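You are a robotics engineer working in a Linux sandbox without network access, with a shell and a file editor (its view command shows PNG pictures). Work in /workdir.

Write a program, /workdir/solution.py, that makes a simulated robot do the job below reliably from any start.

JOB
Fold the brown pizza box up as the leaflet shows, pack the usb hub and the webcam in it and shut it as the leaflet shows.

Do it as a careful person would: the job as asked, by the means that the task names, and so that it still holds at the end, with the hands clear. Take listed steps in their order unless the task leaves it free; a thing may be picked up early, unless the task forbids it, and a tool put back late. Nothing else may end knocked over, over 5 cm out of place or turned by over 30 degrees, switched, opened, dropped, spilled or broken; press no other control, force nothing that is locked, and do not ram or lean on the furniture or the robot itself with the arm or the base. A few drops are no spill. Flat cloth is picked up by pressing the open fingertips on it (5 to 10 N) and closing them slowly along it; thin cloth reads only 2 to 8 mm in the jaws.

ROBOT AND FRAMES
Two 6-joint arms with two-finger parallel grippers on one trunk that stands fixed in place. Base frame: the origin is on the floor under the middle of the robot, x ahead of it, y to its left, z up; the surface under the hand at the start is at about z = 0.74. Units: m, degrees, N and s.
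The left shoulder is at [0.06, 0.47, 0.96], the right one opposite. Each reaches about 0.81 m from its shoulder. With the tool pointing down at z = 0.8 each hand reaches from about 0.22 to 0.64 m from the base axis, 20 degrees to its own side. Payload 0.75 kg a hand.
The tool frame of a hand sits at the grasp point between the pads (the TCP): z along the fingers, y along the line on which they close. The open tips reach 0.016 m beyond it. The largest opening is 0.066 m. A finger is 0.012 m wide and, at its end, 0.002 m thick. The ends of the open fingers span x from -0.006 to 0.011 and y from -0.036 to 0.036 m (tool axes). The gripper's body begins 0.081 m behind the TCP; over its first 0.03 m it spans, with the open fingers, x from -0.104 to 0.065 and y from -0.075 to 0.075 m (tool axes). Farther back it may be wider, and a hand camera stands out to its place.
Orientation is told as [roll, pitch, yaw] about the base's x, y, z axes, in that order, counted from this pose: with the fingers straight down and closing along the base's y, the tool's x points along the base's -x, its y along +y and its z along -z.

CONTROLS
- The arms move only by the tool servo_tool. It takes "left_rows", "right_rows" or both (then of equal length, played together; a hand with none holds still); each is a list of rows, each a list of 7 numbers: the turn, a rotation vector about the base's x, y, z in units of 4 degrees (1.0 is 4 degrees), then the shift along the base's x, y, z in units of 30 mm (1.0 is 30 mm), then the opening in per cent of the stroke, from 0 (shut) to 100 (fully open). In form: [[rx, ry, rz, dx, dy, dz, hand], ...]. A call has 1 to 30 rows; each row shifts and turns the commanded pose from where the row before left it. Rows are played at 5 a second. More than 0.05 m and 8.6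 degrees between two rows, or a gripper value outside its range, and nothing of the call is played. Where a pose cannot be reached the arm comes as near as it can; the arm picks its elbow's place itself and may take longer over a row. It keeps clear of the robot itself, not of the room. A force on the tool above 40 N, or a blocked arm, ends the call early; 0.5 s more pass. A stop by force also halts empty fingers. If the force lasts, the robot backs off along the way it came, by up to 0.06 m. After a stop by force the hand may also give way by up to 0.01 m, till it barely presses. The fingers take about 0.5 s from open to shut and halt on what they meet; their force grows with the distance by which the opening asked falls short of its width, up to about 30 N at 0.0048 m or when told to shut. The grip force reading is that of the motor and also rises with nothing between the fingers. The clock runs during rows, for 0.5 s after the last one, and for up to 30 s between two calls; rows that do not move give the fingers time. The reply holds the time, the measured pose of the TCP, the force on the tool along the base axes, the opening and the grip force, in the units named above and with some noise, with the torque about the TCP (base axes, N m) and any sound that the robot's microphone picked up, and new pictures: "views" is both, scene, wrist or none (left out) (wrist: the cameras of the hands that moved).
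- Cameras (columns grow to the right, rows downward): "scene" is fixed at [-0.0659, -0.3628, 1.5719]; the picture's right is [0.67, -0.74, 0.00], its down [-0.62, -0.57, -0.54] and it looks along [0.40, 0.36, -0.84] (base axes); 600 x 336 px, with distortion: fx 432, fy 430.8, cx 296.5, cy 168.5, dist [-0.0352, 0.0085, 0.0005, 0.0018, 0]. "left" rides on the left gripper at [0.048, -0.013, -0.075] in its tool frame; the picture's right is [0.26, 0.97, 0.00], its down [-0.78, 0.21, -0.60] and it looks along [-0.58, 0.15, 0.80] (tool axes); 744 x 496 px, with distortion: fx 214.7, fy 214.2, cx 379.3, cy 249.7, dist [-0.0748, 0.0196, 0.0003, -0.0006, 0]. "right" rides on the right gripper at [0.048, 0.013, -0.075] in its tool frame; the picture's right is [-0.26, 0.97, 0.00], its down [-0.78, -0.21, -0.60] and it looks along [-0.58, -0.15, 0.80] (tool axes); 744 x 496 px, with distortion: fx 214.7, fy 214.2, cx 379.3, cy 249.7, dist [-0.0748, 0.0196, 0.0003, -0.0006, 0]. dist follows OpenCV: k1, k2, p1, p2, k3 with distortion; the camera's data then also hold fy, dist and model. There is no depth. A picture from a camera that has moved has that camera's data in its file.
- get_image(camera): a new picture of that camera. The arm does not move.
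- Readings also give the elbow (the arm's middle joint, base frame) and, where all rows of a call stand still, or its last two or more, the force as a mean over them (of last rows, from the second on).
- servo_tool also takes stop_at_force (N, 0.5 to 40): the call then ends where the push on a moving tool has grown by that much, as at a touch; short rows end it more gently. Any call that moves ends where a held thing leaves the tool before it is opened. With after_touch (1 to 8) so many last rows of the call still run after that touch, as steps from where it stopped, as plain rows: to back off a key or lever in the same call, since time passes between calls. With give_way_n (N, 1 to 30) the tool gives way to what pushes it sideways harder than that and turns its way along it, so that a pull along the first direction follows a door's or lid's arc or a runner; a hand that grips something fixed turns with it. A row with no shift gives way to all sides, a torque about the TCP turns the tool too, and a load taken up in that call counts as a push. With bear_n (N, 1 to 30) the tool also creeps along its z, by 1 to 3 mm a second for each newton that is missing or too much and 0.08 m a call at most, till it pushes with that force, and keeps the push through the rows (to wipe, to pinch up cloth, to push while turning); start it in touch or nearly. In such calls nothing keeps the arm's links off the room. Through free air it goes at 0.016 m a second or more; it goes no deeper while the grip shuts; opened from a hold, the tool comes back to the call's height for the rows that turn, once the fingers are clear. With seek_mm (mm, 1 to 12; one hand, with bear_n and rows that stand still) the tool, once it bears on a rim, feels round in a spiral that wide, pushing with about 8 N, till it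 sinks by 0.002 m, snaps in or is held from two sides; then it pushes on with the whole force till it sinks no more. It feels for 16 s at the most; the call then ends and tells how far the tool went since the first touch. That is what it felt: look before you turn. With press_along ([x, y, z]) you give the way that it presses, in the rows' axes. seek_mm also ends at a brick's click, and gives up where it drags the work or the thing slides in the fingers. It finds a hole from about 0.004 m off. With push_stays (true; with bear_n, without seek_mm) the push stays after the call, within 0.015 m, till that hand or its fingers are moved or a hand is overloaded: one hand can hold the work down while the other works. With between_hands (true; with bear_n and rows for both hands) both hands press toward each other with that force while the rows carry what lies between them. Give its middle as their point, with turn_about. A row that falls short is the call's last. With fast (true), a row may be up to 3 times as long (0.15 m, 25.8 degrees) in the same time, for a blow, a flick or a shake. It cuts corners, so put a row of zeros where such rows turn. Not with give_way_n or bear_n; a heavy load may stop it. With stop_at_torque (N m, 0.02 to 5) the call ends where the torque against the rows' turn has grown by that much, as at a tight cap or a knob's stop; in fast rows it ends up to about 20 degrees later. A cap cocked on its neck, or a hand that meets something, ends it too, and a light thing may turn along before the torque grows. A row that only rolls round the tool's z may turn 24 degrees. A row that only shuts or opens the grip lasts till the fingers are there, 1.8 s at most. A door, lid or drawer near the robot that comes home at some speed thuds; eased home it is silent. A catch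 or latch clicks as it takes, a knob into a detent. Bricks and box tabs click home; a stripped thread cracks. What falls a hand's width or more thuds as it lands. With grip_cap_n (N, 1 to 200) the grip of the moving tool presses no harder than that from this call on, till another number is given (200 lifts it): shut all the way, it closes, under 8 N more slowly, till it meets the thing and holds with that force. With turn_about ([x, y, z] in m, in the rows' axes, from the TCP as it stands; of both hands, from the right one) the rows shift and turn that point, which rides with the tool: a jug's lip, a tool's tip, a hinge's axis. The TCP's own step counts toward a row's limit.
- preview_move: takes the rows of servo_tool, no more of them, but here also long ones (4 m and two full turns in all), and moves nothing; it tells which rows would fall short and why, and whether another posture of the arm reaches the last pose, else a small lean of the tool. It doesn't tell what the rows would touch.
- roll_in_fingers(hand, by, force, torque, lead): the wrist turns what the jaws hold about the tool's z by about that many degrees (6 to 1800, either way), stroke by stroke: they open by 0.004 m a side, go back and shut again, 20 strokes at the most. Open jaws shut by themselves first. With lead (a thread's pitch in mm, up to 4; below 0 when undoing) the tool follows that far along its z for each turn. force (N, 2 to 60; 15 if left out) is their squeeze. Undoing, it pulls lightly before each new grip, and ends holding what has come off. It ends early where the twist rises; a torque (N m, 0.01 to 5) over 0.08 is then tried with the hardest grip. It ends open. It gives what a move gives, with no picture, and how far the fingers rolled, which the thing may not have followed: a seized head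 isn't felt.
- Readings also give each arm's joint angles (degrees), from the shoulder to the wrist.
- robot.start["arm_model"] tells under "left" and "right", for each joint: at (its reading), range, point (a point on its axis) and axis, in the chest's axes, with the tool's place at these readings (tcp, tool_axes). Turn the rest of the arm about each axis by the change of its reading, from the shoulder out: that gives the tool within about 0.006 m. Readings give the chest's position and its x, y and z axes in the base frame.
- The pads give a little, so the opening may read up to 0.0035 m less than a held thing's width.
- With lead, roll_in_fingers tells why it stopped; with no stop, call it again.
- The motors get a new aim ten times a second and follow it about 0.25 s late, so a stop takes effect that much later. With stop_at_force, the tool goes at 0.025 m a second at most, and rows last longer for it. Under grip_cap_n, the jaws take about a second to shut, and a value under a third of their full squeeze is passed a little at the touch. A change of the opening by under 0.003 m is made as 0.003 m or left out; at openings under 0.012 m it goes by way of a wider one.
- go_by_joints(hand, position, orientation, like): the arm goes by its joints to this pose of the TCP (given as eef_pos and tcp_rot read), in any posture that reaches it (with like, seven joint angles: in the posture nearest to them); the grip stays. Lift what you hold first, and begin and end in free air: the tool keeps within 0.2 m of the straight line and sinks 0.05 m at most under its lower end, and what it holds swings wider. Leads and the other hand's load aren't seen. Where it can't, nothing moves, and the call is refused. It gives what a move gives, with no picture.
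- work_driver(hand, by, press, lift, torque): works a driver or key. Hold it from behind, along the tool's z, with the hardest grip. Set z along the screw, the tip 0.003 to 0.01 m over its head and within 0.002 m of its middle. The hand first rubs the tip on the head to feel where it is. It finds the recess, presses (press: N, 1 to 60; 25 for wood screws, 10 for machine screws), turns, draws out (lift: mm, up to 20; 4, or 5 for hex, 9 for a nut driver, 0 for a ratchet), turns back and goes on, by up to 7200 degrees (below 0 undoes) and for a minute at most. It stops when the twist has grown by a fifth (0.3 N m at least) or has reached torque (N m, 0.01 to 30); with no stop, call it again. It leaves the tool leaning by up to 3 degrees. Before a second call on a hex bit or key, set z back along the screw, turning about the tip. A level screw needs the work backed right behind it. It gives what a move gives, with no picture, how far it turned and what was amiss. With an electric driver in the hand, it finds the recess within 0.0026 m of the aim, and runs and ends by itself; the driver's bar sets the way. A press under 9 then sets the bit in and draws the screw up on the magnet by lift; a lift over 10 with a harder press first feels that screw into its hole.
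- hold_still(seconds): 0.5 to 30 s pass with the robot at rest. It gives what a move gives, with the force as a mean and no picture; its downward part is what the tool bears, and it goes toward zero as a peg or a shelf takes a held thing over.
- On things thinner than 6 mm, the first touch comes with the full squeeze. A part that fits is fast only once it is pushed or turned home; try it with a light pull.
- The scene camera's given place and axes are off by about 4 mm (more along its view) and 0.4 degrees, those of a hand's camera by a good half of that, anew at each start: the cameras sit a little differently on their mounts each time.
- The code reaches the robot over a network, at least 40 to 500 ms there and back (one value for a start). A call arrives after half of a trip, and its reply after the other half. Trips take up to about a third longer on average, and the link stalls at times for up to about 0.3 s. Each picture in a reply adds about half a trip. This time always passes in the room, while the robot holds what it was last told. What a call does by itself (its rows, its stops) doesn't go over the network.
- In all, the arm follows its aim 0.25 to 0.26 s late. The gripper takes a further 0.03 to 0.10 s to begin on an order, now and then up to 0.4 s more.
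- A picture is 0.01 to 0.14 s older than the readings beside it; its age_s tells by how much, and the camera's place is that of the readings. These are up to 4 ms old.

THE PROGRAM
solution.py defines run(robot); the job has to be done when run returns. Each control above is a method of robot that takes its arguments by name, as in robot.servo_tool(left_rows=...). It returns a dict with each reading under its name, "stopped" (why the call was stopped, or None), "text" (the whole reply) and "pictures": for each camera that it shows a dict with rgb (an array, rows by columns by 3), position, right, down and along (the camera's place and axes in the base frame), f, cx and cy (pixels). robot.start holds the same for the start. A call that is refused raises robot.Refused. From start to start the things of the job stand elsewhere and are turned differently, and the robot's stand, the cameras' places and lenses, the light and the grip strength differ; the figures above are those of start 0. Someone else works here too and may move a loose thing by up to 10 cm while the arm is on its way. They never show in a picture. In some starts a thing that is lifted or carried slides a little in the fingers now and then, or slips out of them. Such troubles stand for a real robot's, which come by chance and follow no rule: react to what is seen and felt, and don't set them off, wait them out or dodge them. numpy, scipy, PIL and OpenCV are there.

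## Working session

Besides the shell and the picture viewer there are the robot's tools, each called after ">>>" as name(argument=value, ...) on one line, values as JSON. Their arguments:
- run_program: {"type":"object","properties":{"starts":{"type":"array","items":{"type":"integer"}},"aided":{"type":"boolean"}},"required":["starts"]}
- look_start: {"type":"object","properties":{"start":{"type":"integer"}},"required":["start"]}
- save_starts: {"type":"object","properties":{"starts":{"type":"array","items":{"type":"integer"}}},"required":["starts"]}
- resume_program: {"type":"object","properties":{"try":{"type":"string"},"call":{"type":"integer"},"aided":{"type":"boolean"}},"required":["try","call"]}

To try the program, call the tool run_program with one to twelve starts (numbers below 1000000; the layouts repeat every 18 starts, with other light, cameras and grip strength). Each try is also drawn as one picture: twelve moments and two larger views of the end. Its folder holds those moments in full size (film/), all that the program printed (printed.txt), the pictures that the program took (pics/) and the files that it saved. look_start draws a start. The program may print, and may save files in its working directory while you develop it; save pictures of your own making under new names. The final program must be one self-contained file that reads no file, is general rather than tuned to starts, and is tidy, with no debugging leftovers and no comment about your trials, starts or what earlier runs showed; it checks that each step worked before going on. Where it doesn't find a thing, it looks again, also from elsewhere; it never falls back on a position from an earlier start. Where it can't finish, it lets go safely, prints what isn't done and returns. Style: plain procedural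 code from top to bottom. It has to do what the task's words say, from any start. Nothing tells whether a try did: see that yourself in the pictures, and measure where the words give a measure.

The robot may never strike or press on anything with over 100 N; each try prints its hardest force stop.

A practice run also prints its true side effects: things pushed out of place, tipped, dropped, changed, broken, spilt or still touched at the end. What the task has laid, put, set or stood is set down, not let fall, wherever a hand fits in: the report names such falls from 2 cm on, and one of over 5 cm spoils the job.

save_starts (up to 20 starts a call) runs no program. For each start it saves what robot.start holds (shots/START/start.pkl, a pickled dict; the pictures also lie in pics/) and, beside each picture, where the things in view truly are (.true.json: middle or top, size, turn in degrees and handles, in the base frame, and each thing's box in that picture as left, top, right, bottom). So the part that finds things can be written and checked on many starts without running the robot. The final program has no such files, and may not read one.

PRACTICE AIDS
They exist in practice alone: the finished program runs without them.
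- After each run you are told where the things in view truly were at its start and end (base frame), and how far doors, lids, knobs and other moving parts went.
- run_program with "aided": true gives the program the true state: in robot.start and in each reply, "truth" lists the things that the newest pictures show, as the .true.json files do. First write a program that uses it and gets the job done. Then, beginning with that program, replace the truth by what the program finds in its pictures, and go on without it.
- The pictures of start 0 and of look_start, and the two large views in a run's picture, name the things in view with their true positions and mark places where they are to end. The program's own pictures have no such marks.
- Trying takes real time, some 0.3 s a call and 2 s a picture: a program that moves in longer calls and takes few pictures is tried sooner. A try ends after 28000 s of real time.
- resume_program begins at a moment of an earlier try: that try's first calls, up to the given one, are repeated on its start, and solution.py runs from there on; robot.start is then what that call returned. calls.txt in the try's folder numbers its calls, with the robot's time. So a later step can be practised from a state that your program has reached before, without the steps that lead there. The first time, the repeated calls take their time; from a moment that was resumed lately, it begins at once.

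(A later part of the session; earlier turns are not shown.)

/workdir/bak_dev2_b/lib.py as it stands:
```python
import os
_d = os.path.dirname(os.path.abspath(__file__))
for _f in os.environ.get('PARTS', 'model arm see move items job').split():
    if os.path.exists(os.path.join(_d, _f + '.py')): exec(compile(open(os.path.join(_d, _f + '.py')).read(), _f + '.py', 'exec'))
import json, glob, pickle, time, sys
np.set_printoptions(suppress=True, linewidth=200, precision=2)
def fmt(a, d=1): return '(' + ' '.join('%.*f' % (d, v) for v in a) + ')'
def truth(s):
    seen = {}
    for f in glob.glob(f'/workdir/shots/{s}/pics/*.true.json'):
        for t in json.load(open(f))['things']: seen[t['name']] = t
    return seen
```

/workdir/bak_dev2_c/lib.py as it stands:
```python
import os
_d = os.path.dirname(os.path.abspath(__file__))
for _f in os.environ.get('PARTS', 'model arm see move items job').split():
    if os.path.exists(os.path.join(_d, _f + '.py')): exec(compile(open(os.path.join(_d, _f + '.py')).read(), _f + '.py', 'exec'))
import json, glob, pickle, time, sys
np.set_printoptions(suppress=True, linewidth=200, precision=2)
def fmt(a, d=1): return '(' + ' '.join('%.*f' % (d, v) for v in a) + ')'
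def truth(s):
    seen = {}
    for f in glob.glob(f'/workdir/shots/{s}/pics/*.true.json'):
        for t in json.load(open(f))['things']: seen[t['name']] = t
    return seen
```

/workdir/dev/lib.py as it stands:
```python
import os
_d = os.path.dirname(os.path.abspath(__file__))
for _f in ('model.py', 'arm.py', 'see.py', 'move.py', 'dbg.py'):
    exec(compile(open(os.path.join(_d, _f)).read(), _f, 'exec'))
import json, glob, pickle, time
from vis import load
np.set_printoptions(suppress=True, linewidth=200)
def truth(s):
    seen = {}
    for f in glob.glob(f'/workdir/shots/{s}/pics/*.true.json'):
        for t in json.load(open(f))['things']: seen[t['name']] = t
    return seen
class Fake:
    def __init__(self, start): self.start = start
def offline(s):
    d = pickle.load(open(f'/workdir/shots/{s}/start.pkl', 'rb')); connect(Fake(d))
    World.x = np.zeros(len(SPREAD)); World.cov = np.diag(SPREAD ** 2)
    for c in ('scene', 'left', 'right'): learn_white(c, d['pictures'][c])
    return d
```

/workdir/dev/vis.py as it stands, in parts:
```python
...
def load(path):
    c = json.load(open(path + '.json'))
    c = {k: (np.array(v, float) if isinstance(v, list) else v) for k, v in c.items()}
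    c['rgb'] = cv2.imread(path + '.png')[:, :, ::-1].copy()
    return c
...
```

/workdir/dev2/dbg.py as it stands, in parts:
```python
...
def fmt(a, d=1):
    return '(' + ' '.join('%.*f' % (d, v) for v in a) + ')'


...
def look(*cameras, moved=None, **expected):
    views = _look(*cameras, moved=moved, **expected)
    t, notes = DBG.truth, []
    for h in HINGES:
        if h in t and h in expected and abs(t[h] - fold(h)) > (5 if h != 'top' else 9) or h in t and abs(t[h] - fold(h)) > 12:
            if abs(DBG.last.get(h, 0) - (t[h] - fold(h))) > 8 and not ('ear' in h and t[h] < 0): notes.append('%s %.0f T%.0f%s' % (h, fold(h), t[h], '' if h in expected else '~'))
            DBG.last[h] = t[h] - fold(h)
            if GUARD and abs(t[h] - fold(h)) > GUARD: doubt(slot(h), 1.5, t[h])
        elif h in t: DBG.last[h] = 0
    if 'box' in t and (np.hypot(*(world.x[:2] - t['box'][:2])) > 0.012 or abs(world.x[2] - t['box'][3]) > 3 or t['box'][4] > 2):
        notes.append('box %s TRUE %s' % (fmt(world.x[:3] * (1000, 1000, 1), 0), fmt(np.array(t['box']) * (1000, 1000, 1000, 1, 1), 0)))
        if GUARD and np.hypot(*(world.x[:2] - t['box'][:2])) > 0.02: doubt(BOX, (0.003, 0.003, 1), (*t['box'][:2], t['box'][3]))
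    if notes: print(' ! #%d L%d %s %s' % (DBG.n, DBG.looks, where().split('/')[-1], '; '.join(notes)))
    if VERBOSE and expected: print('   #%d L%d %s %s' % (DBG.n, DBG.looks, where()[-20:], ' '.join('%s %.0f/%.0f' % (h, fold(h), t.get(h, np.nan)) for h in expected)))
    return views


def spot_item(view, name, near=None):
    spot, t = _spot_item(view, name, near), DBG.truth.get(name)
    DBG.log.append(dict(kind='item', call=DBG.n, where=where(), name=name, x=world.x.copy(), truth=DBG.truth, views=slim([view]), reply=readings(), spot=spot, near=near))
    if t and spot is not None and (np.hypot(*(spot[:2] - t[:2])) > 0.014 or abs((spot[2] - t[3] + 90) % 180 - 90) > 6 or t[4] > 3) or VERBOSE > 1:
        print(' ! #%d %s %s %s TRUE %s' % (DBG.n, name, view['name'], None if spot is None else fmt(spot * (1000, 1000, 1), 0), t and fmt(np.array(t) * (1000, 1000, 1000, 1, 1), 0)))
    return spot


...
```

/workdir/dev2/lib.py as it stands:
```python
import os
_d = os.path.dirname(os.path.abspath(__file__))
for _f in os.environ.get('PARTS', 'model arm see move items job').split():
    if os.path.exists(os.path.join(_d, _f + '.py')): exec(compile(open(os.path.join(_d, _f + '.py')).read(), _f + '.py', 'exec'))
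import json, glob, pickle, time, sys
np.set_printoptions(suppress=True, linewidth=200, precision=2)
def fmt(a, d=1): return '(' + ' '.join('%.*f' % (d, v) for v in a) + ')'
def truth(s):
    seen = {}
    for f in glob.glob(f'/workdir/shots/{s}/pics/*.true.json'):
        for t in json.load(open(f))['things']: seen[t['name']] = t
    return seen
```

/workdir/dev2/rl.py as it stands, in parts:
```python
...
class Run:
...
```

>>> run_program(starts=[53,36,39,41,42,43], aided=true)

```text
start 53: the program ran to its end; ended at 998 s after 272 calls; force stops 0; side effects: none; picture: runs/074_start53/film.png
truly, at the start (base frame, m): brown pizza box middle [0.442, 0.238, 0.741], turned 12.0 degrees; usb hub middle [0.47, -0.063, 0.748], turned -67.0 degrees; brown pizza box inside top [0.442, 0.24, 0.743], turned 12.0 degrees; webcam middle [0.289, -0.14, 0.749], turned 91.0 degrees; brown pizza box back wall middle [0.419, 0.343, 0.741], turned to -0.0 degrees (shut 90.0, open 0.0); brown pizza box right back ear middle [0.524, 0.365, 0.741], turned to 0.0 degrees (shut 90.0, open 0.0); brown pizza box left back ear middle [0.315, 0.32, 0.741], turned to 0.0 degrees (shut 90.0, open 0.0); brown pizza box right side middle [0.547, 0.261, 0.741], turned to -0.0 degrees (shut 90.0, open 0.0); brown pizza box lid middle [0.397, 0.443, 0.741], turned to 0.0 degrees (shut 90.0, open 0.0); brown pizza box left side middle [0.337, 0.215, 0.741], turned to -0.0 degrees (shut 90.0, open 0.0); brown pizza box right lid wing middle [0.491, 0.466, 0.741], turned to 0.0 degrees (shut 90.0, open 0.0); brown pizza box left lid wing middle [0.302, 0.425, 0.741], turned to 0.0 degrees (shut 90.0, open 0.0); brown pizza box front wall middle [0.465, 0.133, 0.741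], turned to -0.0 degrees (shut 90.0, open 0.0); brown pizza box right front ear middle [0.57, 0.156, 0.741], turned to -0.0 degrees (shut 90.0, open 0.0); brown pizza box wall top middle [0.471, 0.105, 0.741], turned to -0.0 degrees (shut 90.0, open 0.0); brown pizza box left front ear middle [0.36, 0.11, 0.741], turned to -0.0 degrees (shut 90.0, open 0.0)
truly, at the end (base frame, m): brown pizza box inside top [0.355, 0.049, 0.743], turned -1.0 degrees; wireless card middle [0.325, -0.27, 0.77], turned -90.0 degrees; memory module middle [0.388, -0.248, 0.769], turned -90.0 degrees; memory module middle [0.388, -0.292, 0.769], turned -90.0 degrees; slotted holder middle [0.438, -0.27, 0.754], turned -90.0 degrees; hard disk middle [0.505, -0.248, 0.789], turned -90.0 degrees; hard disk middle [0.505, -0.292, 0.789], turned -90.0 degrees; heat sink middle [0.317, -0.39, 0.753], turned -90.0 degrees; brown pizza box wall top middle [0.354, -0.031, 0.793], turned to 81.5 degrees (shut 90.0, open 0.0); brown pizza box front wall middle [0.354, -0.035, 0.767], turned to 89.5 degrees (shut 90.0, open 0.0); brown pizza box left front ear middle [0.301, -0.031, 0.767], turned to 89.6 degrees (shut 90.0, open 0.0); brown pizza box inner wall middle [0.354, -0.028, 0.768], turned to 97.6 degrees (shut 90.0, open 0.0); brown pizza box lid flap middle [0.354, -0.023, 0.77], turned to 86.9 degrees (shut 90.0, open 0.0); cooling fan middle [0.315, -0.462, 0.746], turned -90.0 degrees; brown pizza box lid middle [0.355, 0.054, 0.792], turned to 92.9 degrees (shut 90.0, open 0.0); server case middle [0.48, -0.47, 0.757], turned -90.0 degrees
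truly, parts that move: brown pizza box back wall turns from 90 (shut) to 0 (open) degrees: -0 at the start, -0.5 to 90.6 on the way, 87.7 at the end; brown pizza box right back ear turns from 90 (shut) to 0 (open) degrees: 0 at the start, -27.4 to 162.7 on the way, 90.7 at the end; brown pizza box left back ear turns from 90 (shut) to 0 (open) degrees: 0 at the start, -28.6 to 166.1 on the way, 90.7 at the end; brown pizza box right side turns from 90 (shut) to 0 (open) degrees: -0 at the start, -0 to 146 on the way, 89.7 at the end; brown pizza box lid turns from 90 (shut) to 0 (open) degrees: 0 at the start, -0.3 to 92.9 on the way, 92.9 at the end; brown pizza box left side turns from 90 (shut) to 0 (open) degrees: -0 at the start, -0 to 147 on the way, 89.7 at the end; brown pizza box right lid wing turns from 90 (shut) to 0 (open) degrees: 0 at the start, 0 to 154.2 on the way, 91.9 at the end; brown pizza box left lid wing turns from 90 (shut) to 0 (open) degrees: 0 at the start, 0 to 154.6 on the way, 92.1 at the end
0 survey #0-4 
 ? #15 L5 make_room/bring r share 0.50/30
 ? #16 L7 make_room/bring sr share 0.85/239 searched
1 make_room #4-30 
 ? #33 L13 lace_blank/slide l share 0.33/84
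 ? #34 L15 lace_blank/slide ls share 0.82/198 searched
2 raise_sid #30-85 side+ 86/86 side- 88/88 pries 2
3 tuck_fron #85-99 fear+ 85/85 fear- 85/86
4 fold_fron #99-127 front 89/90 top 81/80 inner 98/99 pries 2
5 tuck_back #127-139 bear+ 92/93 bear- 91/91
6 raise_lid #139-190 back 36/6 lid 4/3 pries 4
7 pack #190-209 
8 fold_wing #209-251 back 32/31 lid 30/30 wing+ 93/92 wing- 94/92 flap 66/64
9 shut_lid #251-271 back 86/88 lid 91/93 flap 91/87
The box is folded, packed and shut.
cpu 123 of 166

start 36: the program ran to its end; ended at 275 s after 103 calls; force stops 0; side effects: none; picture: runs/074_start36/film.png
truly, at the start (base frame, m): brown pizza box middle [0.353, 0.105, 0.741], turned -13.0 degrees; usb hub middle [0.315, -0.263, 0.748], turned 147.0 degrees; brown pizza box inside top [0.353, 0.106, 0.743], turned -13.0 degrees; webcam middle [0.358, -0.188, 0.749], turned -3.0 degrees; brown pizza box back wall middle [0.377, 0.209, 0.741], turned to -0.0 degrees (shut 90.0, open 0.0); brown pizza box right side middle [0.457, 0.081, 0.741], turned to -0.0 degrees (shut 90.0, open 0.0); brown pizza box right back ear middle [0.481, 0.185, 0.741], turned to 0.0 degrees (shut 90.0, open 0.0); brown pizza box left side middle [0.248, 0.128, 0.741], turned to -0.0 degrees (shut 90.0, open 0.0); brown pizza box front wall middle [0.329, 0.0, 0.741], turned to -0.0 degrees (shut 90.0, open 0.0); brown pizza box left back ear middle [0.272, 0.232, 0.741], turned to 0.0 degrees (shut 90.0, open 0.0); brown pizza box right front ear middle [0.433, -0.024, 0.741], turned to -0.0 degrees (shut 90.0, open 0.0); leaflet middle [0.598, -0.02, 0.873], turned -96.0 degrees; brown pizza box lid middle [0.399, 0.309, 0.741], turned to 0.0 degrees (shut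 90.0, open 0.0); brown pizza box wall top middle [0.323, -0.028, 0.741], turned to -0.0 degrees (shut 90.0, open 0.0); brown pizza box right lid wing middle [0.494, 0.29, 0.741], turned to 0.0 degrees (shut 90.0, open 0.0); brown pizza box left front ear middle [0.225, 0.024, 0.741], turned to -0.0 degrees (shut 90.0, open 0.0)
truly, at the end (base frame, m): brown pizza box middle [0.371, 0.099, 0.741], turned 0.0 degrees; usb hub middle [0.315, -0.263, 0.748], turned 147.0 degrees; brown pizza box inside top [0.371, 0.101, 0.743], turned 0.0 degrees; webcam middle [0.358, -0.188, 0.749], turned -3.0 degrees; brown pizza box right front ear middle [0.468, -0.004, 0.767], turned to -30.8 degrees (shut 90.0, open 0.0); brown pizza box front wall middle [0.371, -0.008, 0.742], turned to 0.6 degrees (shut 90.0, open 0.0); brown pizza box wall top middle [0.371, -0.037, 0.742], turned to -0.3 degrees (shut 90.0, open 0.0); brown pizza box inner wall middle [0.371, -0.066, 0.742], turned to 0.2 degrees (shut 90.0, open 0.0); brown pizza box right side middle [0.452, 0.099, 0.767], turned to 90.0 degrees (shut 90.0, open 0.0); brown pizza box left side middle [0.265, 0.099, 0.748], turned to 15.5 degrees (shut 90.0, open 0.0); brown pizza box left back ear middle [0.265, 0.205, 0.748], turned to 0.1 degrees (shut 90.0, open 0.0); leaflet middle [0.598, -0.02, 0.873], turned -96.0 degrees; brown pizza box left front ear middle [0.265, -0.009, 0.748], turned to -0.0 degrees (shut 90.0, open 0.0); brown pizza box back wall middle [0.371, 0.206, 0.741], turned to -0.0 degrees (shut 90.0, open 0.0); brown pizza box right back ear middle [0.467, 0.202, 0.767], turned to -30.7 degrees (shut 90.0, open 0.0); brown pizza box left lid wing middle [0.274, 0.311, 0.742], turned to 0.1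 degrees (shut 90.0, open 0.0)
truly, parts that move: brown pizza box back wall turns from 90 (shut) to 0 (open) degrees: -0 at the start, -0 to 0.2 on the way, -0 at the end; brown pizza box right side turns from 90 (shut) to 0 (open) degrees: -0 at the start, -0 to 154.7 on the way, 90 at the end; brown pizza box right back ear turns from 90 (shut) to 0 (open) degrees: 0 at the start, -58.3 to 0.2 on the way, -30.7 at the end; brown pizza box left side turns from 90 (shut) to 0 (open) degrees: -0 at the start, -0 to 39.5 on the way, 15.5 at the end; brown pizza box front wall turns from 90 (shut) to 0 (open) degrees: -0 at the start, -0 to 0.9 on the way, 0.6 at the end; brown pizza box left back ear turns from 90 (shut) to 0 (open) degrees: 0 at the start, 0 to 0.2 on the way, 0.1 at the end; brown pizza box right front ear turns from 90 (shut) to 0 (open) degrees: -0 at the start, -58.4 to 0.3 on the way, -30.8 at the end; brown pizza box lid turns from 90 (shut) to 0 (open) degrees: 0 at the start, -0.3 to 0 on the way, -0.2 at the end
0 survey #0-4 
1 make_room #4-6 
 ? #40 L21 aise_sides/slide r share 0.53/172
 ? #41 L23 aise_sides/slide sr share 0.85/230 searched
!! #52 TROUBLE a place is out of reach @ persist/raise_sides/stand_up/lift_side/go/play
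!! #74 TROUBLE a place is out of reach @ persist/raise_sides/stand_up/lift_side/go/play
!! #97 TROUBLE a place is out of reach @ persist/raise_sides/stand_up/lift_side/go/play
Stopped, because a place is out of reach. Not done: raise the side walls; tuck the front ears in; fold the front wall; tuck the back ears in; raise the lid; pack the usb hub and the webcam; fold the wings and the flap; shut the lid.
cpu 26 of 40

start 39: the program ran to its end; ended at 959 s after 262 calls; force stops 0; side effects: none; picture: runs/074_start39/film.png
truly, at the start (base frame, m): brown pizza box middle [0.389, 0.125, 0.741], turned -10.0 degrees; usb hub middle [0.444, -0.16, 0.748], turned 149.0 degrees; brown pizza box inside top [0.39, 0.126, 0.743], turned -10.0 degrees; webcam middle [0.245, -0.113, 0.749], turned 78.0 degrees; brown pizza box inner wall middle [0.36, -0.037, 0.741], turned to -0.0 degrees (shut 90.0, open 0.0); brown pizza box wall top middle [0.365, -0.009, 0.741], turned to -0.0 degrees (shut 90.0, open 0.0); brown pizza box front wall middle [0.37, 0.019, 0.741], turned to -0.0 degrees (shut 90.0, open 0.0); brown pizza box left side middle [0.284, 0.144, 0.741], turned to -0.0 degrees (shut 90.0, open 0.0); brown pizza box left front ear middle [0.265, 0.038, 0.741], turned to -0.0 degrees (shut 90.0, open 0.0); brown pizza box left back ear middle [0.303, 0.249, 0.741], turned to 0.0 degrees (shut 90.0, open 0.0); memory module middle [0.338, -0.298, 0.769], turned -90.0 degrees; brown pizza box right front ear middle [0.475, 0.0, 0.741], turned to -0.0 degrees (shut 90.0, open 0.0); hard disk middle [0.455, -0.298, 0.789], turned -90.0 degrees; brown pizza box back wall middle [0.409, 0.23, 0.741], turned to -0.0 degrees (shut 90.0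, open 0.0); wireless card middle [0.275, -0.32, 0.77], turned -90.0 degrees; memory module middle [0.338, -0.342, 0.769], turned -90.0 degrees
truly, at the end (base frame, m): brown pizza box inside top [0.349, 0.052, 0.743], turned 0.0 degrees; memory module middle [0.338, -0.298, 0.769], turned -90.0 degrees; wireless card middle [0.275, -0.32, 0.77], turned -90.0 degrees; memory module middle [0.338, -0.342, 0.769], turned -90.0 degrees; hard disk middle [0.455, -0.298, 0.789], turned -90.0 degrees; slotted holder middle [0.387, -0.32, 0.754], turned -90.0 degrees; hard disk middle [0.455, -0.342, 0.789], turned -90.0 degrees; brown pizza box wall top middle [0.348, -0.028, 0.793], turned to 85.8 degrees (shut 90.0, open 0.0); brown pizza box front wall middle [0.348, -0.032, 0.767], turned to 89.5 degrees (shut 90.0, open 0.0); brown pizza box inner wall middle [0.348, -0.025, 0.768], turned to 93.4 degrees (shut 90.0, open 0.0); brown pizza box lid flap middle [0.348, -0.02, 0.772], turned to 87.8 degrees (shut 90.0, open 0.0); heat sink middle [0.267, -0.44, 0.753], turned -90.0 degrees; brown pizza box lid middle [0.349, 0.057, 0.793], turned to 91.9 degrees (shut 90.0, open 0.0); brown pizza box left lid wing middle [0.272, 0.054, 0.773], turned to 91.9 degrees (shut 90.0, open 0.0); cooling fan middle [0.265, -0.512, 0.746], turned -90.0 degrees; brown pizza box left side middle [0.267, 0.05, 0.767], turned to 89.6 degrees (shut 90.0, open 0.0)
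truly, parts that move: brown pizza box inner wall turns from 90 (shut) to 0 (open) degrees: -0 at the start, -0 to 109.2 on the way, 93.4 at the end; brown pizza box wall top turns from 90 (shut) to 0 (open) degrees: -0 at the start, -0.2 to 97.3 on the way, 85.8 at the end; brown pizza box front wall turns from 90 (shut) to 0 (open) degrees: -0 at the start, -0.2 to 90.5 on the way, 89.5 at the end; brown pizza box left side turns from 90 (shut) to 0 (open) degrees: -0 at the start, -0 to 153.1 on the way, 89.6 at the end; brown pizza box left front ear turns from 90 (shut) to 0 (open) degrees: -0 at the start, -53.4 to 164.4 on the way, 89.7 at the end; brown pizza box left back ear turns from 90 (shut) to 0 (open) degrees: 0 at the start, -53.3 to 163.2 on the way, 91.4 at the end; brown pizza box right front ear turns from 90 (shut) to 0 (open) degrees: -0 at the start, -27.9 to 157.8 on the way, 89.6 at the end; brown pizza box back wall turns from 90 (shut) to 0 (open) degrees: -0 at the start, -0.4 to 90.6 on the way, 87.7 at the end
0 survey #0-4 
 ! #22 webcam right (249 -119 72) TRUE (245 -113 749 78 0)
 ? #25 L7 make_room/bring r share 0.38/37
 ? #26 L9 make_room/bring rs share 0.86/180 searched
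1 make_room #4-29 
 ! #61 L26 slide box (379 101 1) TRUE (367 107 741 2 0)
 ! #62 L27 slide box (389 96 1) TRUE (378 102 741 2 0)
 ! #71 L30 lift_side box (390 95 0) TRUE (378 101 741 0 0)
 ! #79 L31 overbend_side box (390 96 0) TRUE (378 101 741 0 0)
 ! #79 L32 overbend_side box (390 96 0) TRUE (378 101 741 0 0)
2 raise_sid #29-80 side+ 90/87 side- 90/91 pries 2
 ! #82 L33 aim_at box (388 96 -0) TRUE (377 101 742 0 0)
 ! #84 L35 slide box (367 85 -2) TRUE (356 90 741 -1 0)
 ! #86 L37 tuck_ear box (366 83 -2) TRUE (356 90 741 -1 0)
 ! #89 L38 tuck_ear box (366 85 -2) TRUE (355 91 741 -1 0)
3 tuck_fron #80-94 fear+ 85/86 fear- 86/87
 ! #107 L45 slide box (373 89 -2) TRUE (364 97 741 -1 0)
 ! #116 L46 seat_tabs box (372 85 -2) TRUE (363 94 741 -2 0)
4 fold_fron #94-117 front 90/90 top 82/80 inner 99/99 pries 1
 ! #118 L47 hold_tray box (371 87 -2) TRUE (362 95 741 -2 0)
 ! #122 L50 aim_at box (373 90 -2) TRUE (362 95 741 -2 0)
 ! #122 L51 tuck_ear box (374 90 -2) TRUE (362 95 741 -2 0)
5 tuck_back #117-130 bear+ 93/94 bear- 92/93
 ! #136 L58 place_tray box (358 49 0) TRUE (347 53 742 1 0)
6 raise_lid #130-180 back 36/6 lid 4/3 pries 4
7 pack #180-199 
8 fold_wing #199-241 back 22/20 lid 28/29 wing+ 94/92 wing- 92/92 flap 63/65
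9 shut_lid #241-261 back 86/88 lid 90/92 flap 88/88
The box is folded, packed and shut.
cpu 129 of 171

start 41: the program ran to its end; ended at 941 s after 290 calls; force stops 1, the hardest at 40 N; side effects: none; picture: runs/074_start41/film.png
truly, at the start (base frame, m): brown pizza box middle [0.435, 0.238, 0.741], turned -20.0 degrees; usb hub middle [0.498, -0.037, 0.748], turned -140.0 degrees; brown pizza box inside top [0.436, 0.24, 0.743], turned -20.0 degrees; webcam middle [0.294, -0.046, 0.749], turned -152.0 degrees; memory module middle [0.388, -0.248, 0.769], turned -90.0 degrees; brown pizza box inner wall middle [0.38, 0.083, 0.741], turned to -0.0 degrees (shut 90.0, open 0.0); wireless card middle [0.325, -0.27, 0.77], turned -90.0 degrees; brown pizza box wall top middle [0.389, 0.11, 0.741], turned to -0.0 degrees (shut 90.0, open 0.0); hard disk middle [0.505, -0.248, 0.789], turned -90.0 degrees; brown pizza box left side middle [0.334, 0.274, 0.741], turned to -0.0 degrees (shut 90.0, open 0.0); memory module middle [0.388, -0.292, 0.769], turned -90.0 degrees; brown pizza box left front ear middle [0.298, 0.173, 0.741], turned to -0.0 degrees (shut 90.0, open 0.0); brown pizza box front wall middle [0.399, 0.137, 0.741], turned to -0.0 degrees (shut 90.0, open 0.0); slotted holder middle [0.437, -0.27, 0.754], turned -90.0 degrees; brown pizza box right front ear middle [0.5, 0.101, 0.741], turned to -0.0 degrees (shut 90.0, open 0.0); hard disk middle [0.505, -0.292, 0.789], turned -90.0 degrees
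truly, at the end (base frame, m): brown pizza box inside top [0.341, 0.055, 0.743], turned 1.0 degrees; wireless card middle [0.325, -0.27, 0.77], turned -90.0 degrees; memory module middle [0.388, -0.248, 0.769], turned -90.0 degrees; memory module middle [0.388, -0.292, 0.769], turned -90.0 degrees; slotted holder middle [0.437, -0.27, 0.754], turned -90.0 degrees; heat sink middle [0.317, -0.39, 0.753], turned -90.0 degrees; hard disk middle [0.505, -0.248, 0.789], turned -90.0 degrees; hard disk middle [0.505, -0.292, 0.789], turned -90.0 degrees; brown pizza box wall top middle [0.342, -0.025, 0.793], turned to 85.5 degrees (shut 90.0, open 0.0); brown pizza box front wall middle [0.342, -0.028, 0.767], turned to 89.5 degrees (shut 90.0, open 0.0); brown pizza box left front ear middle [0.29, -0.025, 0.767], turned to 89.6 degrees (shut 90.0, open 0.0); brown pizza box inner wall middle [0.342, -0.021, 0.768], turned to 93.6 degrees (shut 90.0, open 0.0); brown pizza box lid flap middle [0.342, -0.016, 0.765], turned to 85.1 degrees (shut 90.0, open 0.0); cooling fan middle [0.315, -0.462, 0.746], turned -90.0 degrees; brown pizza box lid middle [0.341, 0.061, 0.789], turned to 94.7 degrees (shut 90.0, open 0.0); brown pizza box left side middle [0.26, 0.053, 0.767], turned to 89.7 degrees (shut 90.0, open 0.0)
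truly, parts that move: brown pizza box inner wall turns from 90 (shut) to 0 (open) degrees: -0 at the start, -0 to 108.6 on the way, 93.6 at the end; brown pizza box wall top turns from 90 (shut) to 0 (open) degrees: -0 at the start, -6.9 to 97.3 on the way, 85.5 at the end; brown pizza box left side turns from 90 (shut) to 0 (open) degrees: -0 at the start, -0 to 145.3 on the way, 89.7 at the end; brown pizza box left front ear turns from 90 (shut) to 0 (open) degrees: -0 at the start, -25.4 to 160.8 on the way, 89.6 at the end; brown pizza box front wall turns from 90 (shut) to 0 (open) degrees: -0 at the start, -0.2 to 90.5 on the way, 89.5 at the end; brown pizza box right front ear turns from 90 (shut) to 0 (open) degrees: -0 at the start, -29.5 to 161.8 on the way, 89.6 at the end; brown pizza box back wall turns from 90 (shut) to 0 (open) degrees: -0 at the start, -0.2 to 90.6 on the way, 87.7 at the end; brown pizza box left back ear turns from 90 (shut) to 0 (open) degrees: 0 at the start, -25.4 to 166.9 on the way, 89.8 at the end
94 -2) TRUE (358 101 741 -1 0)
 ! #117 L54 tuck_ear box (369 94 -2) TRUE (358 101 741 -1 0)
 ! #120 L55 tuck_ear box (369 96 -2) TRUE (357 102 741 -1 0)
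3 tuck_fron #106-120 fear+ 87/87 fear- 86/87
 ! #122 L56 aim_at box (370 96 -2) TRUE (356 103 741 -1 0)
 ! #128 L57 start_fold box (368 98 -2) TRUE (355 105 741 -1 0)
 ! #132 L58 raise_front box (367 99 -1) TRUE (355 105 741 -1 0)
 ! #133 L59 slide box (372 86 -2) TRUE (360 92 741 -2 0)
 ! #149 L60 seat_tabs box (372 87 -1) TRUE (361 94 741 -1 0)
 ! #158 L61 seat_tabs box (369 84 -2) TRUE (358 92 741 -1 0)
4 fold_fron #120-159 front 91/90 top 82/80 inner 99/99 pries 1
 ! #160 L62 hold_tray box (369 85 -1) TRUE (358 93 741 -1 0)
 ! #161 L63 aim_at box (370 87 -1) TRUE (358 93 741 -1 0)
 ! #162 L64 hold_tray box (371 88 -1) TRUE (358 94 741 -1 0)
5 tuck_back #159-171 bear+ 90/90 bear- 95/95
 ! #173 L71 hold_tray box (369 87 -1) TRUE (357 91 742 -1 0)
 ! #174 L72 aim_at box (369 87 -2) TRUE (357 91 742 -1 0)
 ! #177 L73 place_tray box (355 42 0) TRUE (342 46 742 0 0)
 ! #178 L74 place_tray box (353 42 -0) TRUE (342 46 742 0 0)
 ! #179 L75 aim_at box (354 42 -0) TRUE (342 46 742 0 0)
 ! #180 L76 hold_tray box (355 42 -0) TRUE (343 47 741 0 0)
 ! #194 L79 look_at_lid box (355 44 -0) TRUE (343 48 741 0 0)
 ! #201 L80 look_at_lid box (356 45 -0) TRUE (344 49 741 0 0)
6 raise_lid #171-202 back 35/6 lid 1/-0 pries 1
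 ! #205 usb hub right (425 -184 0) TRUE (412 -180 748 -180 0)
 ! #214 webcam right (524 -130 1) TRUE (510 -126 749 -178 0)
 ! #215 webcam right (526 -126 2) TRUE (540 -113 749 -178 0)
 ! #220 webcam right (595 -101 1) TRUE (581 -97 749 -179 0)
 ! #227 L85 bring box (355 45 -0) TRUE (344 49 741 0 0)
7 pack #202-227 
 ! #227 L86 hold_tray box (356 45 -0) TRUE (344 49 741 0 0)
 ! #229 L88 hold_tray box (356 45 -0) TRUE (344 49 741 0 0)
 ! #232 L89 aim_at box (356 45 -0) TRUE (344 49 741 0 0)
 ! #238 L90 look_at_lid box (357 45 -0) TRUE (344 49 741 0 0)
 ! #240 L91 aim_at box (356 45 -0) TRUE (345 50 741 0 0)
 ! #248 L92 look_at_lid box (355 46 0) TRUE (344 51 741 0 0)
 ! #259 L94 look_at_lid box (353 48 2) TRUE (341 53 741 2 0)
 ! #261 L95 aim_at box (353 48 2) TRUE (341 53 741 2 0)
8 fold_wing #227-269 back 38/40 lid 30/28 wing+ 93/92 wing- 90/92 flap 59/61
 ! #273 L97 aim_at box (354 49 1) TRUE (342 53 741 1 0)
 ! #277 L98 tuck_flap flap 61 T48
 ! #289 L100 shut_lid box (353 50 1) TRUE (341 54 741 1 0)
9 shut_lid #269-289 back 85/88 lid 95/95 flap 90/85
The box is folded, packed and shut.
cpu 152 of 200

start 42: the program ran to its end; ended at 780 s after 215 calls; force stops 0; side effects: none; picture: runs/074_start42/film.png
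truly, at the start (base frame, m): brown pizza box middle [0.241, 0.088, 0.741], turned 1.0 degrees; usb hub middle [0.447, -0.237, 0.748], turned 4.0 degrees; brown pizza box inside top [0.241, 0.09, 0.743], turned 1.0 degrees; webcam middle [0.288, -0.167, 0.749], turned -172.0 degrees; brown pizza box right side middle [0.348, 0.091, 0.741], turned to -0.0 degrees (shut 90.0, open 0.0); brown pizza box right front ear middle [0.351, -0.017, 0.741], turned to -0.0 degrees (shut 90.0, open 0.0); brown pizza box right back ear middle [0.346, 0.197, 0.741], turned to 0.0 degrees (shut 90.0, open 0.0); brown pizza box front wall middle [0.244, -0.019, 0.741], turned to -0.0 degrees (shut 90.0, open 0.0); brown pizza box back wall middle [0.239, 0.195, 0.741], turned to -0.0 degrees (shut 90.0, open 0.0); brown pizza box wall top middle [0.244, -0.048, 0.741], turned to -0.0 degrees (shut 90.0, open 0.0); hard disk middle [0.405, -0.348, 0.789], turned -90.0 degrees; brown pizza box inner wall middle [0.245, -0.076, 0.741], turned to -0.0 degrees (shut 90.0, open 0.0); memory module middle [0.288, -0.348, 0.769], turned -90.0 degrees; hard disk middle [0.405, -0.392, 0.789], turned -90.0 degrees; leaflet middle [0.623, 0.042, 0.873], turned -88.0 degrees; brown pizza box right lid wing middle [0.333, 0.303, 0.741], turned to 0.0 degrees (shut 90.0, open 0.0)
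truly, at the end (base frame, m): brown pizza box inside top [0.352, 0.044, 0.743], turned 0.0 degrees; hard disk middle [0.405, -0.348, 0.789], turned -90.0 degrees; memory module middle [0.288, -0.348, 0.769], turned -90.0 degrees; hard disk middle [0.405, -0.392, 0.789], turned -90.0 degrees; memory module middle [0.288, -0.392, 0.769], turned -90.0 degrees; wireless card middle [0.225, -0.37, 0.77], turned -90.0 degrees; slotted holder middle [0.337, -0.37, 0.754], turned -90.0 degrees; brown pizza box wall top middle [0.353, -0.037, 0.793], turned to 82.8 degrees (shut 90.0, open 0.0); brown pizza box front wall middle [0.353, -0.04, 0.767], turned to 89.5 degrees (shut 90.0, open 0.0); brown pizza box lid flap middle [0.353, -0.028, 0.773], turned to 87.9 degrees (shut 90.0, open 0.0); brown pizza box inner wall middle [0.353, -0.033, 0.768], turned to 96.3 degrees (shut 90.0, open 0.0); heat sink middle [0.217, -0.49, 0.753], turned -90.0 degrees; brown pizza box lid middle [0.352, 0.049, 0.793], turned to 91.8 degrees (shut 90.0, open 0.0); brown pizza box left lid wing middle [0.276, 0.045, 0.774], turned to 91.8 degrees (shut 90.0, open 0.0); brown pizza box left side middle [0.271, 0.042, 0.767], turned to 89.6 degrees (shut 90.0, open 0.0); brown pizza box right side middle [0.434, 0.042, 0.767], turned to 89.6 degrees (shut 90.0, open 0.0)
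truly, parts that move: brown pizza box right side turns from 90 (shut) to 0 (open) degrees: -0 at the start, -0 to 148 on the way, 89.6 at the end; brown pizza box right front ear turns from 90 (shut) to 0 (open) degrees: -0 at the start, -33.2 to 159.2 on the way, 89.6 at the end; brown pizza box right back ear turns from 90 (shut) to 0 (open) degrees: 0 at the start, -33.2 to 162.2 on the way, 90.2 at the end; brown pizza box front wall turns from 90 (shut) to 0 (open) degrees: -0 at the start, -0.2 to 90.5 on the way, 89.5 at the end; brown pizza box back wall turns from 90 (shut) to 0 (open) degrees: -0 at the start, -0.2 to 90.6 on the way, 87.5 at the end; brown pizza box wall top turns from 90 (shut) to 0 (open) degrees: -0 at the start, -0 to 97.3 on the way, 82.8 at the end; brown pizza box inner wall turns from 90 (shut) to 0 (open) degrees: -0 at the start, -0 to 108.6 on the way, 96.3 at the end; brown pizza box right lid wing turns from 90 (shut) to 0 (open) degrees: 0 at the start, -0.3 to 154.2 on the way, 92 at the end
0 survey #0-4 
1 make_room #4-6 
2 raise_sid #6-52 side+ 89/88 side- 87/87 pries 2
3 tuck_fron #52-67 fear+ 85/87 fear- 88/88
4 fold_fron #67-90 front 90/90 top 82/81 inner 99/98 pries 1
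5 tuck_back #90-102 bear+ 90/91 bear- 89/93
6 raise_lid #102-133 back 36/6 lid 4/2 pries 1
7 pack #133-152 
8 fold_wing #152-194 back 25/26 lid 32/32 wing+ 93/92 wing- 92/92 flap 62/64
9 shut_lid #194-214 back 87/88 lid 91/92 flap 91/88
The box is folded, packed and shut.
cpu 131 of 161

start 43: the program ran to its end; ended at 1026 s after 316 calls; force stops 1, the hardest at 40 N; side effects: none; picture: runs/074_start43/film.png
truly, at the start (base frame, m): brown pizza box middle [0.31, 0.145, 0.741], turned 29.0 degrees; usb hub middle [0.27, -0.124, 0.748], turned -162.0 degrees; brown pizza box inside top [0.309, 0.147, 0.743], turned 29.0 degrees; webcam middle [0.385, -0.093, 0.749], turned -155.0 degrees; brown pizza box right side middle [0.404, 0.197, 0.741], turned to -0.0 degrees (shut 90.0, open 0.0); brown pizza box right back ear middle [0.352, 0.291, 0.741], turned to 0.0 degrees (shut 90.0, open 0.0); leaflet middle [0.647, 0.238, 0.873], turned -91.0 degrees; brown pizza box right front ear middle [0.456, 0.103, 0.741], turned to -0.0 degrees (shut 90.0, open 0.0); brown pizza box back wall middle [0.258, 0.239, 0.741], turned to -0.0 degrees (shut 90.0, open 0.0); brown pizza box right lid wing middle [0.291, 0.378, 0.741], turned to 0.0 degrees (shut 90.0, open 0.0); brown pizza box front wall middle [0.362, 0.052, 0.741], turned to -0.0 degrees (shut 90.0, open 0.0); brown pizza box lid middle [0.208, 0.328, 0.741], turned to -0.0 degrees (shut 90.0, open 0.0); brown pizza box wall top middle [0.376, 0.026, 0.741], turned to -0.0 degrees (shut 90.0, open 0.0); brown pizza box left front ear middle [0.269, -0.001, 0.741], turned to -0.0 degrees (shut 90.0, open 0.0); brown pizza box inner wall middle [0.39, 0.001, 0.741], turned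 to -0.0 degrees (shut 90.0, open 0.0); brown pizza box left side middle [0.216, 0.093, 0.741], turned to 0.0 degrees (shut 90.0, open 0.0)
truly, at the end (base frame, m): brown pizza box inside top [0.355, 0.056, 0.743], turned 1.0 degrees; memory module middle [0.338, -0.298, 0.769], turned -90.0 degrees; wireless card middle [0.275, -0.32, 0.77], turned -90.0 degrees; memory module middle [0.338, -0.342, 0.769], turned -90.0 degrees; hard disk middle [0.455, -0.298, 0.789], turned -90.0 degrees; hard disk middle [0.455, -0.342, 0.789], turned -90.0 degrees; slotted holder middle [0.387, -0.32, 0.754], turned -90.0 degrees; brown pizza box wall top middle [0.357, -0.024, 0.793], turned to 82.0 degrees (shut 90.0, open 0.0); brown pizza box front wall middle [0.357, -0.027, 0.767], turned to 89.5 degrees (shut 90.0, open 0.0); brown pizza box left front ear middle [0.305, -0.025, 0.767], turned to 89.6 degrees (shut 90.0, open 0.0); heat sink middle [0.267, -0.44, 0.753], turned -90.0 degrees; brown pizza box inner wall middle [0.357, -0.02, 0.768], turned to 97.1 degrees (shut 90.0, open 0.0); brown pizza box lid flap middle [0.357, -0.016, 0.765], turned to 85.1 degrees (shut 90.0, open 0.0); cooling fan middle [0.265, -0.512, 0.746], turned -90.0 degrees; brown pizza box lid middle [0.355, 0.062, 0.789], turned to 94.7 degrees (shut 90.0, open 0.0); brown pizza box left side middle [0.274, 0.053, 0.767], turned to 89.9 degrees (shut 90.0, open 0.0)
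truly, parts that move: brown pizza box right side turns from 90 (shut) to 0 (open) degrees: -0 at the start, -0 to 145.6 on the way, 89.7 at the end; brown pizza box right back ear turns from 90 (shut) to 0 (open) degrees: 0 at the start, -26.3 to 165.6 on the way, 90.1 at the end; brown pizza box right front ear turns from 90 (shut) to 0 (open) degrees: -0 at the start, -26.3 to 161.3 on the way, 89.6 at the end; brown pizza box back wall turns from 90 (shut) to 0 (open) degrees: -0 at the start, -0.5 to 90.6 on the way, 87.7 at the end; brown pizza box right lid wing turns from 90 (shut) to 0 (open) degrees: 0 at the start, -0.2 to 154.6 on the way, 91.5 at the end; brown pizza box front wall turns from 90 (shut) to 0 (open) degrees: -0 at the start, -0.3 to 90.5 on the way, 89.5 at the end; brown pizza box lid turns from 90 (shut) to 0 (open) degrees: -0 at the start, -2.3 to 94.7 on the way, 94.7 at the end; brown pizza box wall top turns from 90 (shut) to 0 (open) degrees: -0 at the start, -0.2 to 97.6 on the way, 82 at the end
0 survey #0-4 
1 make_room #4-44 
2 raise_sid #44-99 side+ 89/86 side- 89/91 pries 2
3 tuck_fron #99-113 fear+ 88/87 fear- 86/86
!! #137 TROUBLE a move was cut short: stopped in row 2 (right hand): the force on the tool passed its limit at 40 N  @ persist/fold_front/start_fold/pry/go/play
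4 fold_fron #113-189 front 89/90 top 81/80 inner 98/99 pries 5
5 tuck_back #189-202 bear+ 91/93 bear- 89/92
6 raise_lid #202-234 back 35/6 lid 3/-0 pries 1
7 pack #234-253 
8 fold_wing #253-295 back 37/37 lid 25/32 wing+ 94/92 wing- 94/92 flap 60/62
 ! #303 L99 tuck_flap flap 61 T49
9 shut_lid #295-315 back 86/88 lid 93/95 flap 90/85
The box is folded, packed and shut.
cpu 143 of 188
```

```bash
cd /workdir/dev2; sed -i "s/t\['box'\]\[:2\])) > 0.012 or/t['box'][:2])) > 0.018 or/; s/(np.hypot(\*(spot\[:2\] - t\[:2\])) > 0.014 or/(np.hypot(*(spot[:2] - t[:2])) > 0.02 or/" dbg.py; python3 rl.py 074_start36 38 52 | cut -c1-170; cat > /tmp/s.py <<'EOF'
import sys; sys.path.insert(0,'/workdir/dev2')
from rl import *
for name in sys.argv[1:]:
    R=Run(name)
    for e in R.log:
        if e['kind']=='move' and (e['reply']['stopped'] or 'out of reach' in e['reply']['text']):
            print(name,e['call'],e['where'][-30:],e['reply']['text'].split('\n')[-1][:200],fmt(e['reply'][list(e['hands'])[0]+'_eef_pos'],3))
EOF
python3 /tmp/s.py 074_start36 074_start41 074_start43; grep -n "^[0-9!]" ../runs/074_start41/printed.txt | head -5 | cut -c1-200; python3 rl.py 074_start43 124 137 | cut -c1-150
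```

```text
#38 des/hold_down/aim_at 110 r tip(16 -110 57) off(1 -1 -1) rot(0.1 0.0 -0.1) F(-5 -4 1)/(0 0 0) w54.1 
   L19 r 0.65/179 box(339 99 2)(335 100 1 0) fear+ -10/-31
#39 aise_sides/hold_down 113 r tip(16 -62 6) off(1 1 2) rot(0.2 -0.1 0.1) F(-1 -1 18)/(0 0 -12) w53.8 
   L20 r 0.81/155 box(341 99 2)(336 102 2 0) fear+ -10/-31
#40 raise_sides/slide 116 r tip(52 -65 6) off(-8 5 1) rot(0.2 -0.0 1.9) F(-9 2 22)/(5 -1 -15) w53.8 
   L21 r 0.53/172 box(385 94 4)(369 104 2 0) fear+ -11/-31
   L22 sr 0.85/231 box(377 102 2)(369 104 2 0) fear+ -10/-31
   L23 sr 0.85/230 box(375 103 2)(369 104 2 0) fear+ -10/-31
#42 raise_sides/slide 120 r tip(25 -70 6) off(-13 10 1) rot(0.2 -0.1 2.3) F(-10 4 24)/(4 -3 -15) w54.1 
   L24 r 0.81/144 box(385 99 1)(376 102 1 0) fear+ -10/-31
#43 raise_sides/slide 122 r tip(19 -69 6) off(-0 -2 2) rot(-0.1 -0.0 0.3) F(7 1 23)/(-3 0 -21) w53.8 
#44 up/start_fold/aim_at 123 l tip(-110 50 76) off(-0 0 5) rot(0.3 -0.1 0.6) F(4 -6 -4)/(0 0 0) w66.0 
   L25 l 0.95/99 box(383 98 1)(377 102 1 0) fear+ -10/-31
#45 nd_up/start_fold/pry 125 l tip(-106 53 14) off(0 3 0) rot(0.1 -0.1 -0.1) F(1 -2 4)/(0 0 0) w66.0 
#46 nd_up/start_fold/pry 127 l tip(-105 50 2) off(1 -0 1) rot(-0.1 -0.0 0.2) F(1 1 19)/(0 0 -9) w66.0 
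#47 nd_up/start_fold/pry 128 l tip(-108 50 2) off(-5 -0 0) rot(0.1 0.3 -0.2) F(-7 7 20)/(0 0 -8) w59.7 
#48 nd_up/start_fold/pry 134 l tip(-109 49 2) off(-6 -1 0) rot(0.3 0.2 -0.8) F(-6 5 21)/(0 0 -8) w56.8 
#49 nd_up/start_fold/pry 136 l tip(-106 49 2) off(-3 -1 1) rot(0.5 -0.0 -0.8) F(-15 8 18)/(7 -0 -8) w50.2 
#50 nd_up/start_fold/pry 138 l tip(-103 49 13) off(-5 -1 0) rot(-0.1 -0.2 -0.8) F(-9 8 23)/(0 0 -11) w49.5 
#51 nd_up/start_fold/pry 141 l tip(-106 48 53) off(-0 -2 -2) rot(-0.2 -0.3 -0.2) F(-0 -0 -5)/(0 0 0) w66.0 
   L26 l 0.96/92 box(382 98 1)(377 101 1 0) fear+ -10/-31
#52 s/stand_up/lift_side 143 l tip(-108 50 19) off(-42 0 -23) rot(-0.3 -7.5 0.2) F(1 -0 3)/(3 -0 -1) w66.0 
074_start36 52 raise_sides/stand_up/lift_side chest axes: [[1.0, 0.0, 0.0002], [0.0, 1.0, 0.0], [-0.0002, 0.0, 1.0]] (0.262 0.147 0.774)
074_start36 74 raise_sides/stand_up/lift_side chest axes: [[1.0, 0.0, 0.0002], [0.0, 1.0, 0.0], [-0.0002, 0.0, 1.0]] (0.260 0.150 0.776)
074_start36 97 raise_sides/stand_up/lift_side chest axes: [[1.0, 0.0, 0.0003], [0.0, 1.0, 0.0001], [-0.0003, -0.0001, 1.0]] (0.259 0.149 0.775)
074_start41 38 _sides/place_blank/swing_blank stopped in row 9 (right hand): the force on the tool passed its limit at 40 N (the readings are from after the stop); the commanded pose is now the measured one (0.340 0.149 0.763)
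074_start43 137 fold_front/start_fold/pry stopped in row 2 (right hand): the force on the tool passed its limit at 40 N (the readings are from after the stop); the commanded pose is now the measured one (0.345 -0.078 0.756)
1:0 survey #0-4 
2:1 make_room #4-29 
7:!! #38 TROUBLE a move was cut short: stopped in row 9 (right hand): the force on the tool passed its limit at 40 N  @ persist/raise_sides/place_blank/swing_blank/go_both/play
20:2 raise_sid #29-106 side+ 90/87 side- 86/87 pries 2
31:3 tuck_fron #106-120 fear+ 87/87 fear- 86/87
#124 front/start_fold/pry 366 r tip(-12 -165 2) off(2 -5 1) rot(-0.3 0.1 -0.7) F(-5 -10 22)/(0 0 -8) w58.7 
#125 front/start_fold/pry 372 r tip(-12 -167 2) off(2 -7 1) rot(-0.7 0.2 -0.9) F(-6 -11 25)/(0 0 -8) w55.2 
#126 front/start_fold/pry 374 r tip(-12 -167 2) off(2 -6 1) rot(-0.7 0.3 -0.9) F(-5 -23 24)/(0 7 -8) w55.7 
#127 front/start_fold/pry 376 r tip(-12 -159 14) off(2 -1 -1) rot(0.8 -0.6 -0.7) F(-0 -4 17)/(0 0 -11) w46.4 
#128 front/start_fold/pry 380 r tip(-14 -165 51) off(0 -1 -4) rot(-0.1 0.3 0.0) F(-0 1 -5)/(0 0 0) w65.9 
   L51 r 1.00/45 box(361 88 -3)(364 86 -3 0) 
#129 front/start_fold/pry 381 r tip(-14 -163 13) off(-0 1 1) rot(0.0 -0.1 0.1) F(0 1 3)/(0 0 0) w65.9 
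#130 front/start_fold/pry 383 r tip(-15 -163 3) off(-1 -0 3) rot(0.1 0.3 -0.7) F(-7 -11 26)/(0 0 -9) w65.9 
#131 front/start_fold/pry 384 r tip(-14 -167 2) off(-0 -7 2) rot(-0.8 0.6 -1.3) F(-8 -14 24)/(0 0 -8) w58.1 
#132 front/start_fold/pry 390 r tip(-14 -168 2) off(-0 -8 2) rot(-1.1 0.9 -1.6) F(-8 -14 28)/(0 0 -8) w55.4 
#133 front/start_fold/pry 393 r tip(-11 -160 13) off(3 -2 -2) rot(0.6 0.0 -0.5) F(-2 -6 17)/(0 0 -11) w44.0 
#134 front/start_fold/pry 396 r tip(-15 -164 52) off(-1 -0 -3) rot(-0.2 0.5 -0.3) F(1 0 -6)/(0 0 0) w65.9 
   L52 r 1.00/46 box(360 89 -3)(364 87 -3 0) 
#135 front/start_fold/pry 398 r tip(-15 -164 14) off(-1 -1 0) rot(0.1 0.1 -0.4) F(1 2 3)/(0 0 0) w65.9 
#136 front/start_fold/pry 400 r tip(-14 -164 2) off(-0 -1 1) rot(-0.1 0.2 -0.3) F(-2 -4 24)/(0 0 -9) w65.9 
#137 front/start_fold/pry 401 r tip(-14 -163 2) off(-0 -4 1) rot(-0.0 0.3 -0.4) F(-2 -1 1)/(0 0 -8) w56.2 stopped in row 2 (right hand): the force on 
```

```bash
cd /workdir/dev2; python3 - <<'EOF'
from lib import *
for s in range(18):
    t=truth(s); l=t.get('leaflet')
    L=[]
    for f in glob.glob(f'/workdir/shots/{s}/pics/*.true.json'):
        for u in json.load(open(f))['things']:
            if 'leaflet' in u['name']: L.append((tuple(np.round(u['centre'],3)),u['yaw'],tuple(u.get('size',()))))
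    print(s,[(fmt(a,3),b,fmt(c,2)) for a,b,c in sorted(set(L)) if a[1]>-0.25])
EOF
python3 rl.py 074_start41 33 39 | cut -c1-260
```

```text
0 []
1 []
2 []
3 []
4 []
5 []
6 [('(0.623 0.042 0.873)', -88.0, '(0.42 0.19 0.27)')]
7 []
8 []
9 []
10 []
11 []
12 [('(0.625 0.015 0.873)', -89.0, '(0.42 0.19 0.27)')]
13 []
14 []
15 [('(0.655 0.174 0.873)', -100.0, '(0.42 0.19 0.27)')]
16 [('(0.655 0.259 0.873)', -90.0, '(0.42 0.19 0.27)')]
17 []
   L12 sl 0.95/213 box(323 105 -26)(313 109 -26 0) 
   L13 sl 0.96/213 box(321 109 -26)(313 109 -26 0) 
#34 es/place_blank/slide 83 l tip(10 39 3) off(-4 -2 -2) rot(0.0 0.4 -0.6) F(-8 3 9)/(5 -3 -12) w53.6 
   L14 l 0.89/52 box(330 96 -26)(320 101 -26 0) 
#35 es/place_blank/slide 85 l tip(-4 44 3) off(-4 2 -2) rot(0.1 -0.1 -0.1) F(8 -3 3)/(0 0 -12) w53.9 
#36 ank/hold_down/aim_at 88 r tip(37 -194 70) off(-3 1 2) rot(-0.4 0.9 0.5) F(2 7 -4)/(0 0 0) w54.3 
   L15 r 0.82/131 box(331 98 -26)(317 104 -26 0) 
#37 wing_blank/hold_down 90 r tip(40 -168 5) off(0 -3 0) rot(0.2 -0.1 0.4) F(-0 -7 23)/(0 0 -12) w54.1 
   L16 r 0.84/113 box(331 98 -26)(317 104 -26 0) 
#38 ce_blank/swing_blank 93 l tip(-4 46 3) off(-3 4 -2) rot(-0.0 0.1 -2.4) F(-4 1 1)/(0 0 -7) w54.0 r tip(65 -160 5) off(-5 -3 0) rot(-0.4 -0.3 -1.0) F(-0 -1 4)/(5 1 -11) w53.7 stopped in row 9 (right hand): the force on the tool passed 
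#39 ff/back_off/try_move 94 l tip(-0 45 4) off(4 -1 1) rot(0.1 -1.2 -0.6) F(4 -0 -2)/(0 0 0) w66.0 
```

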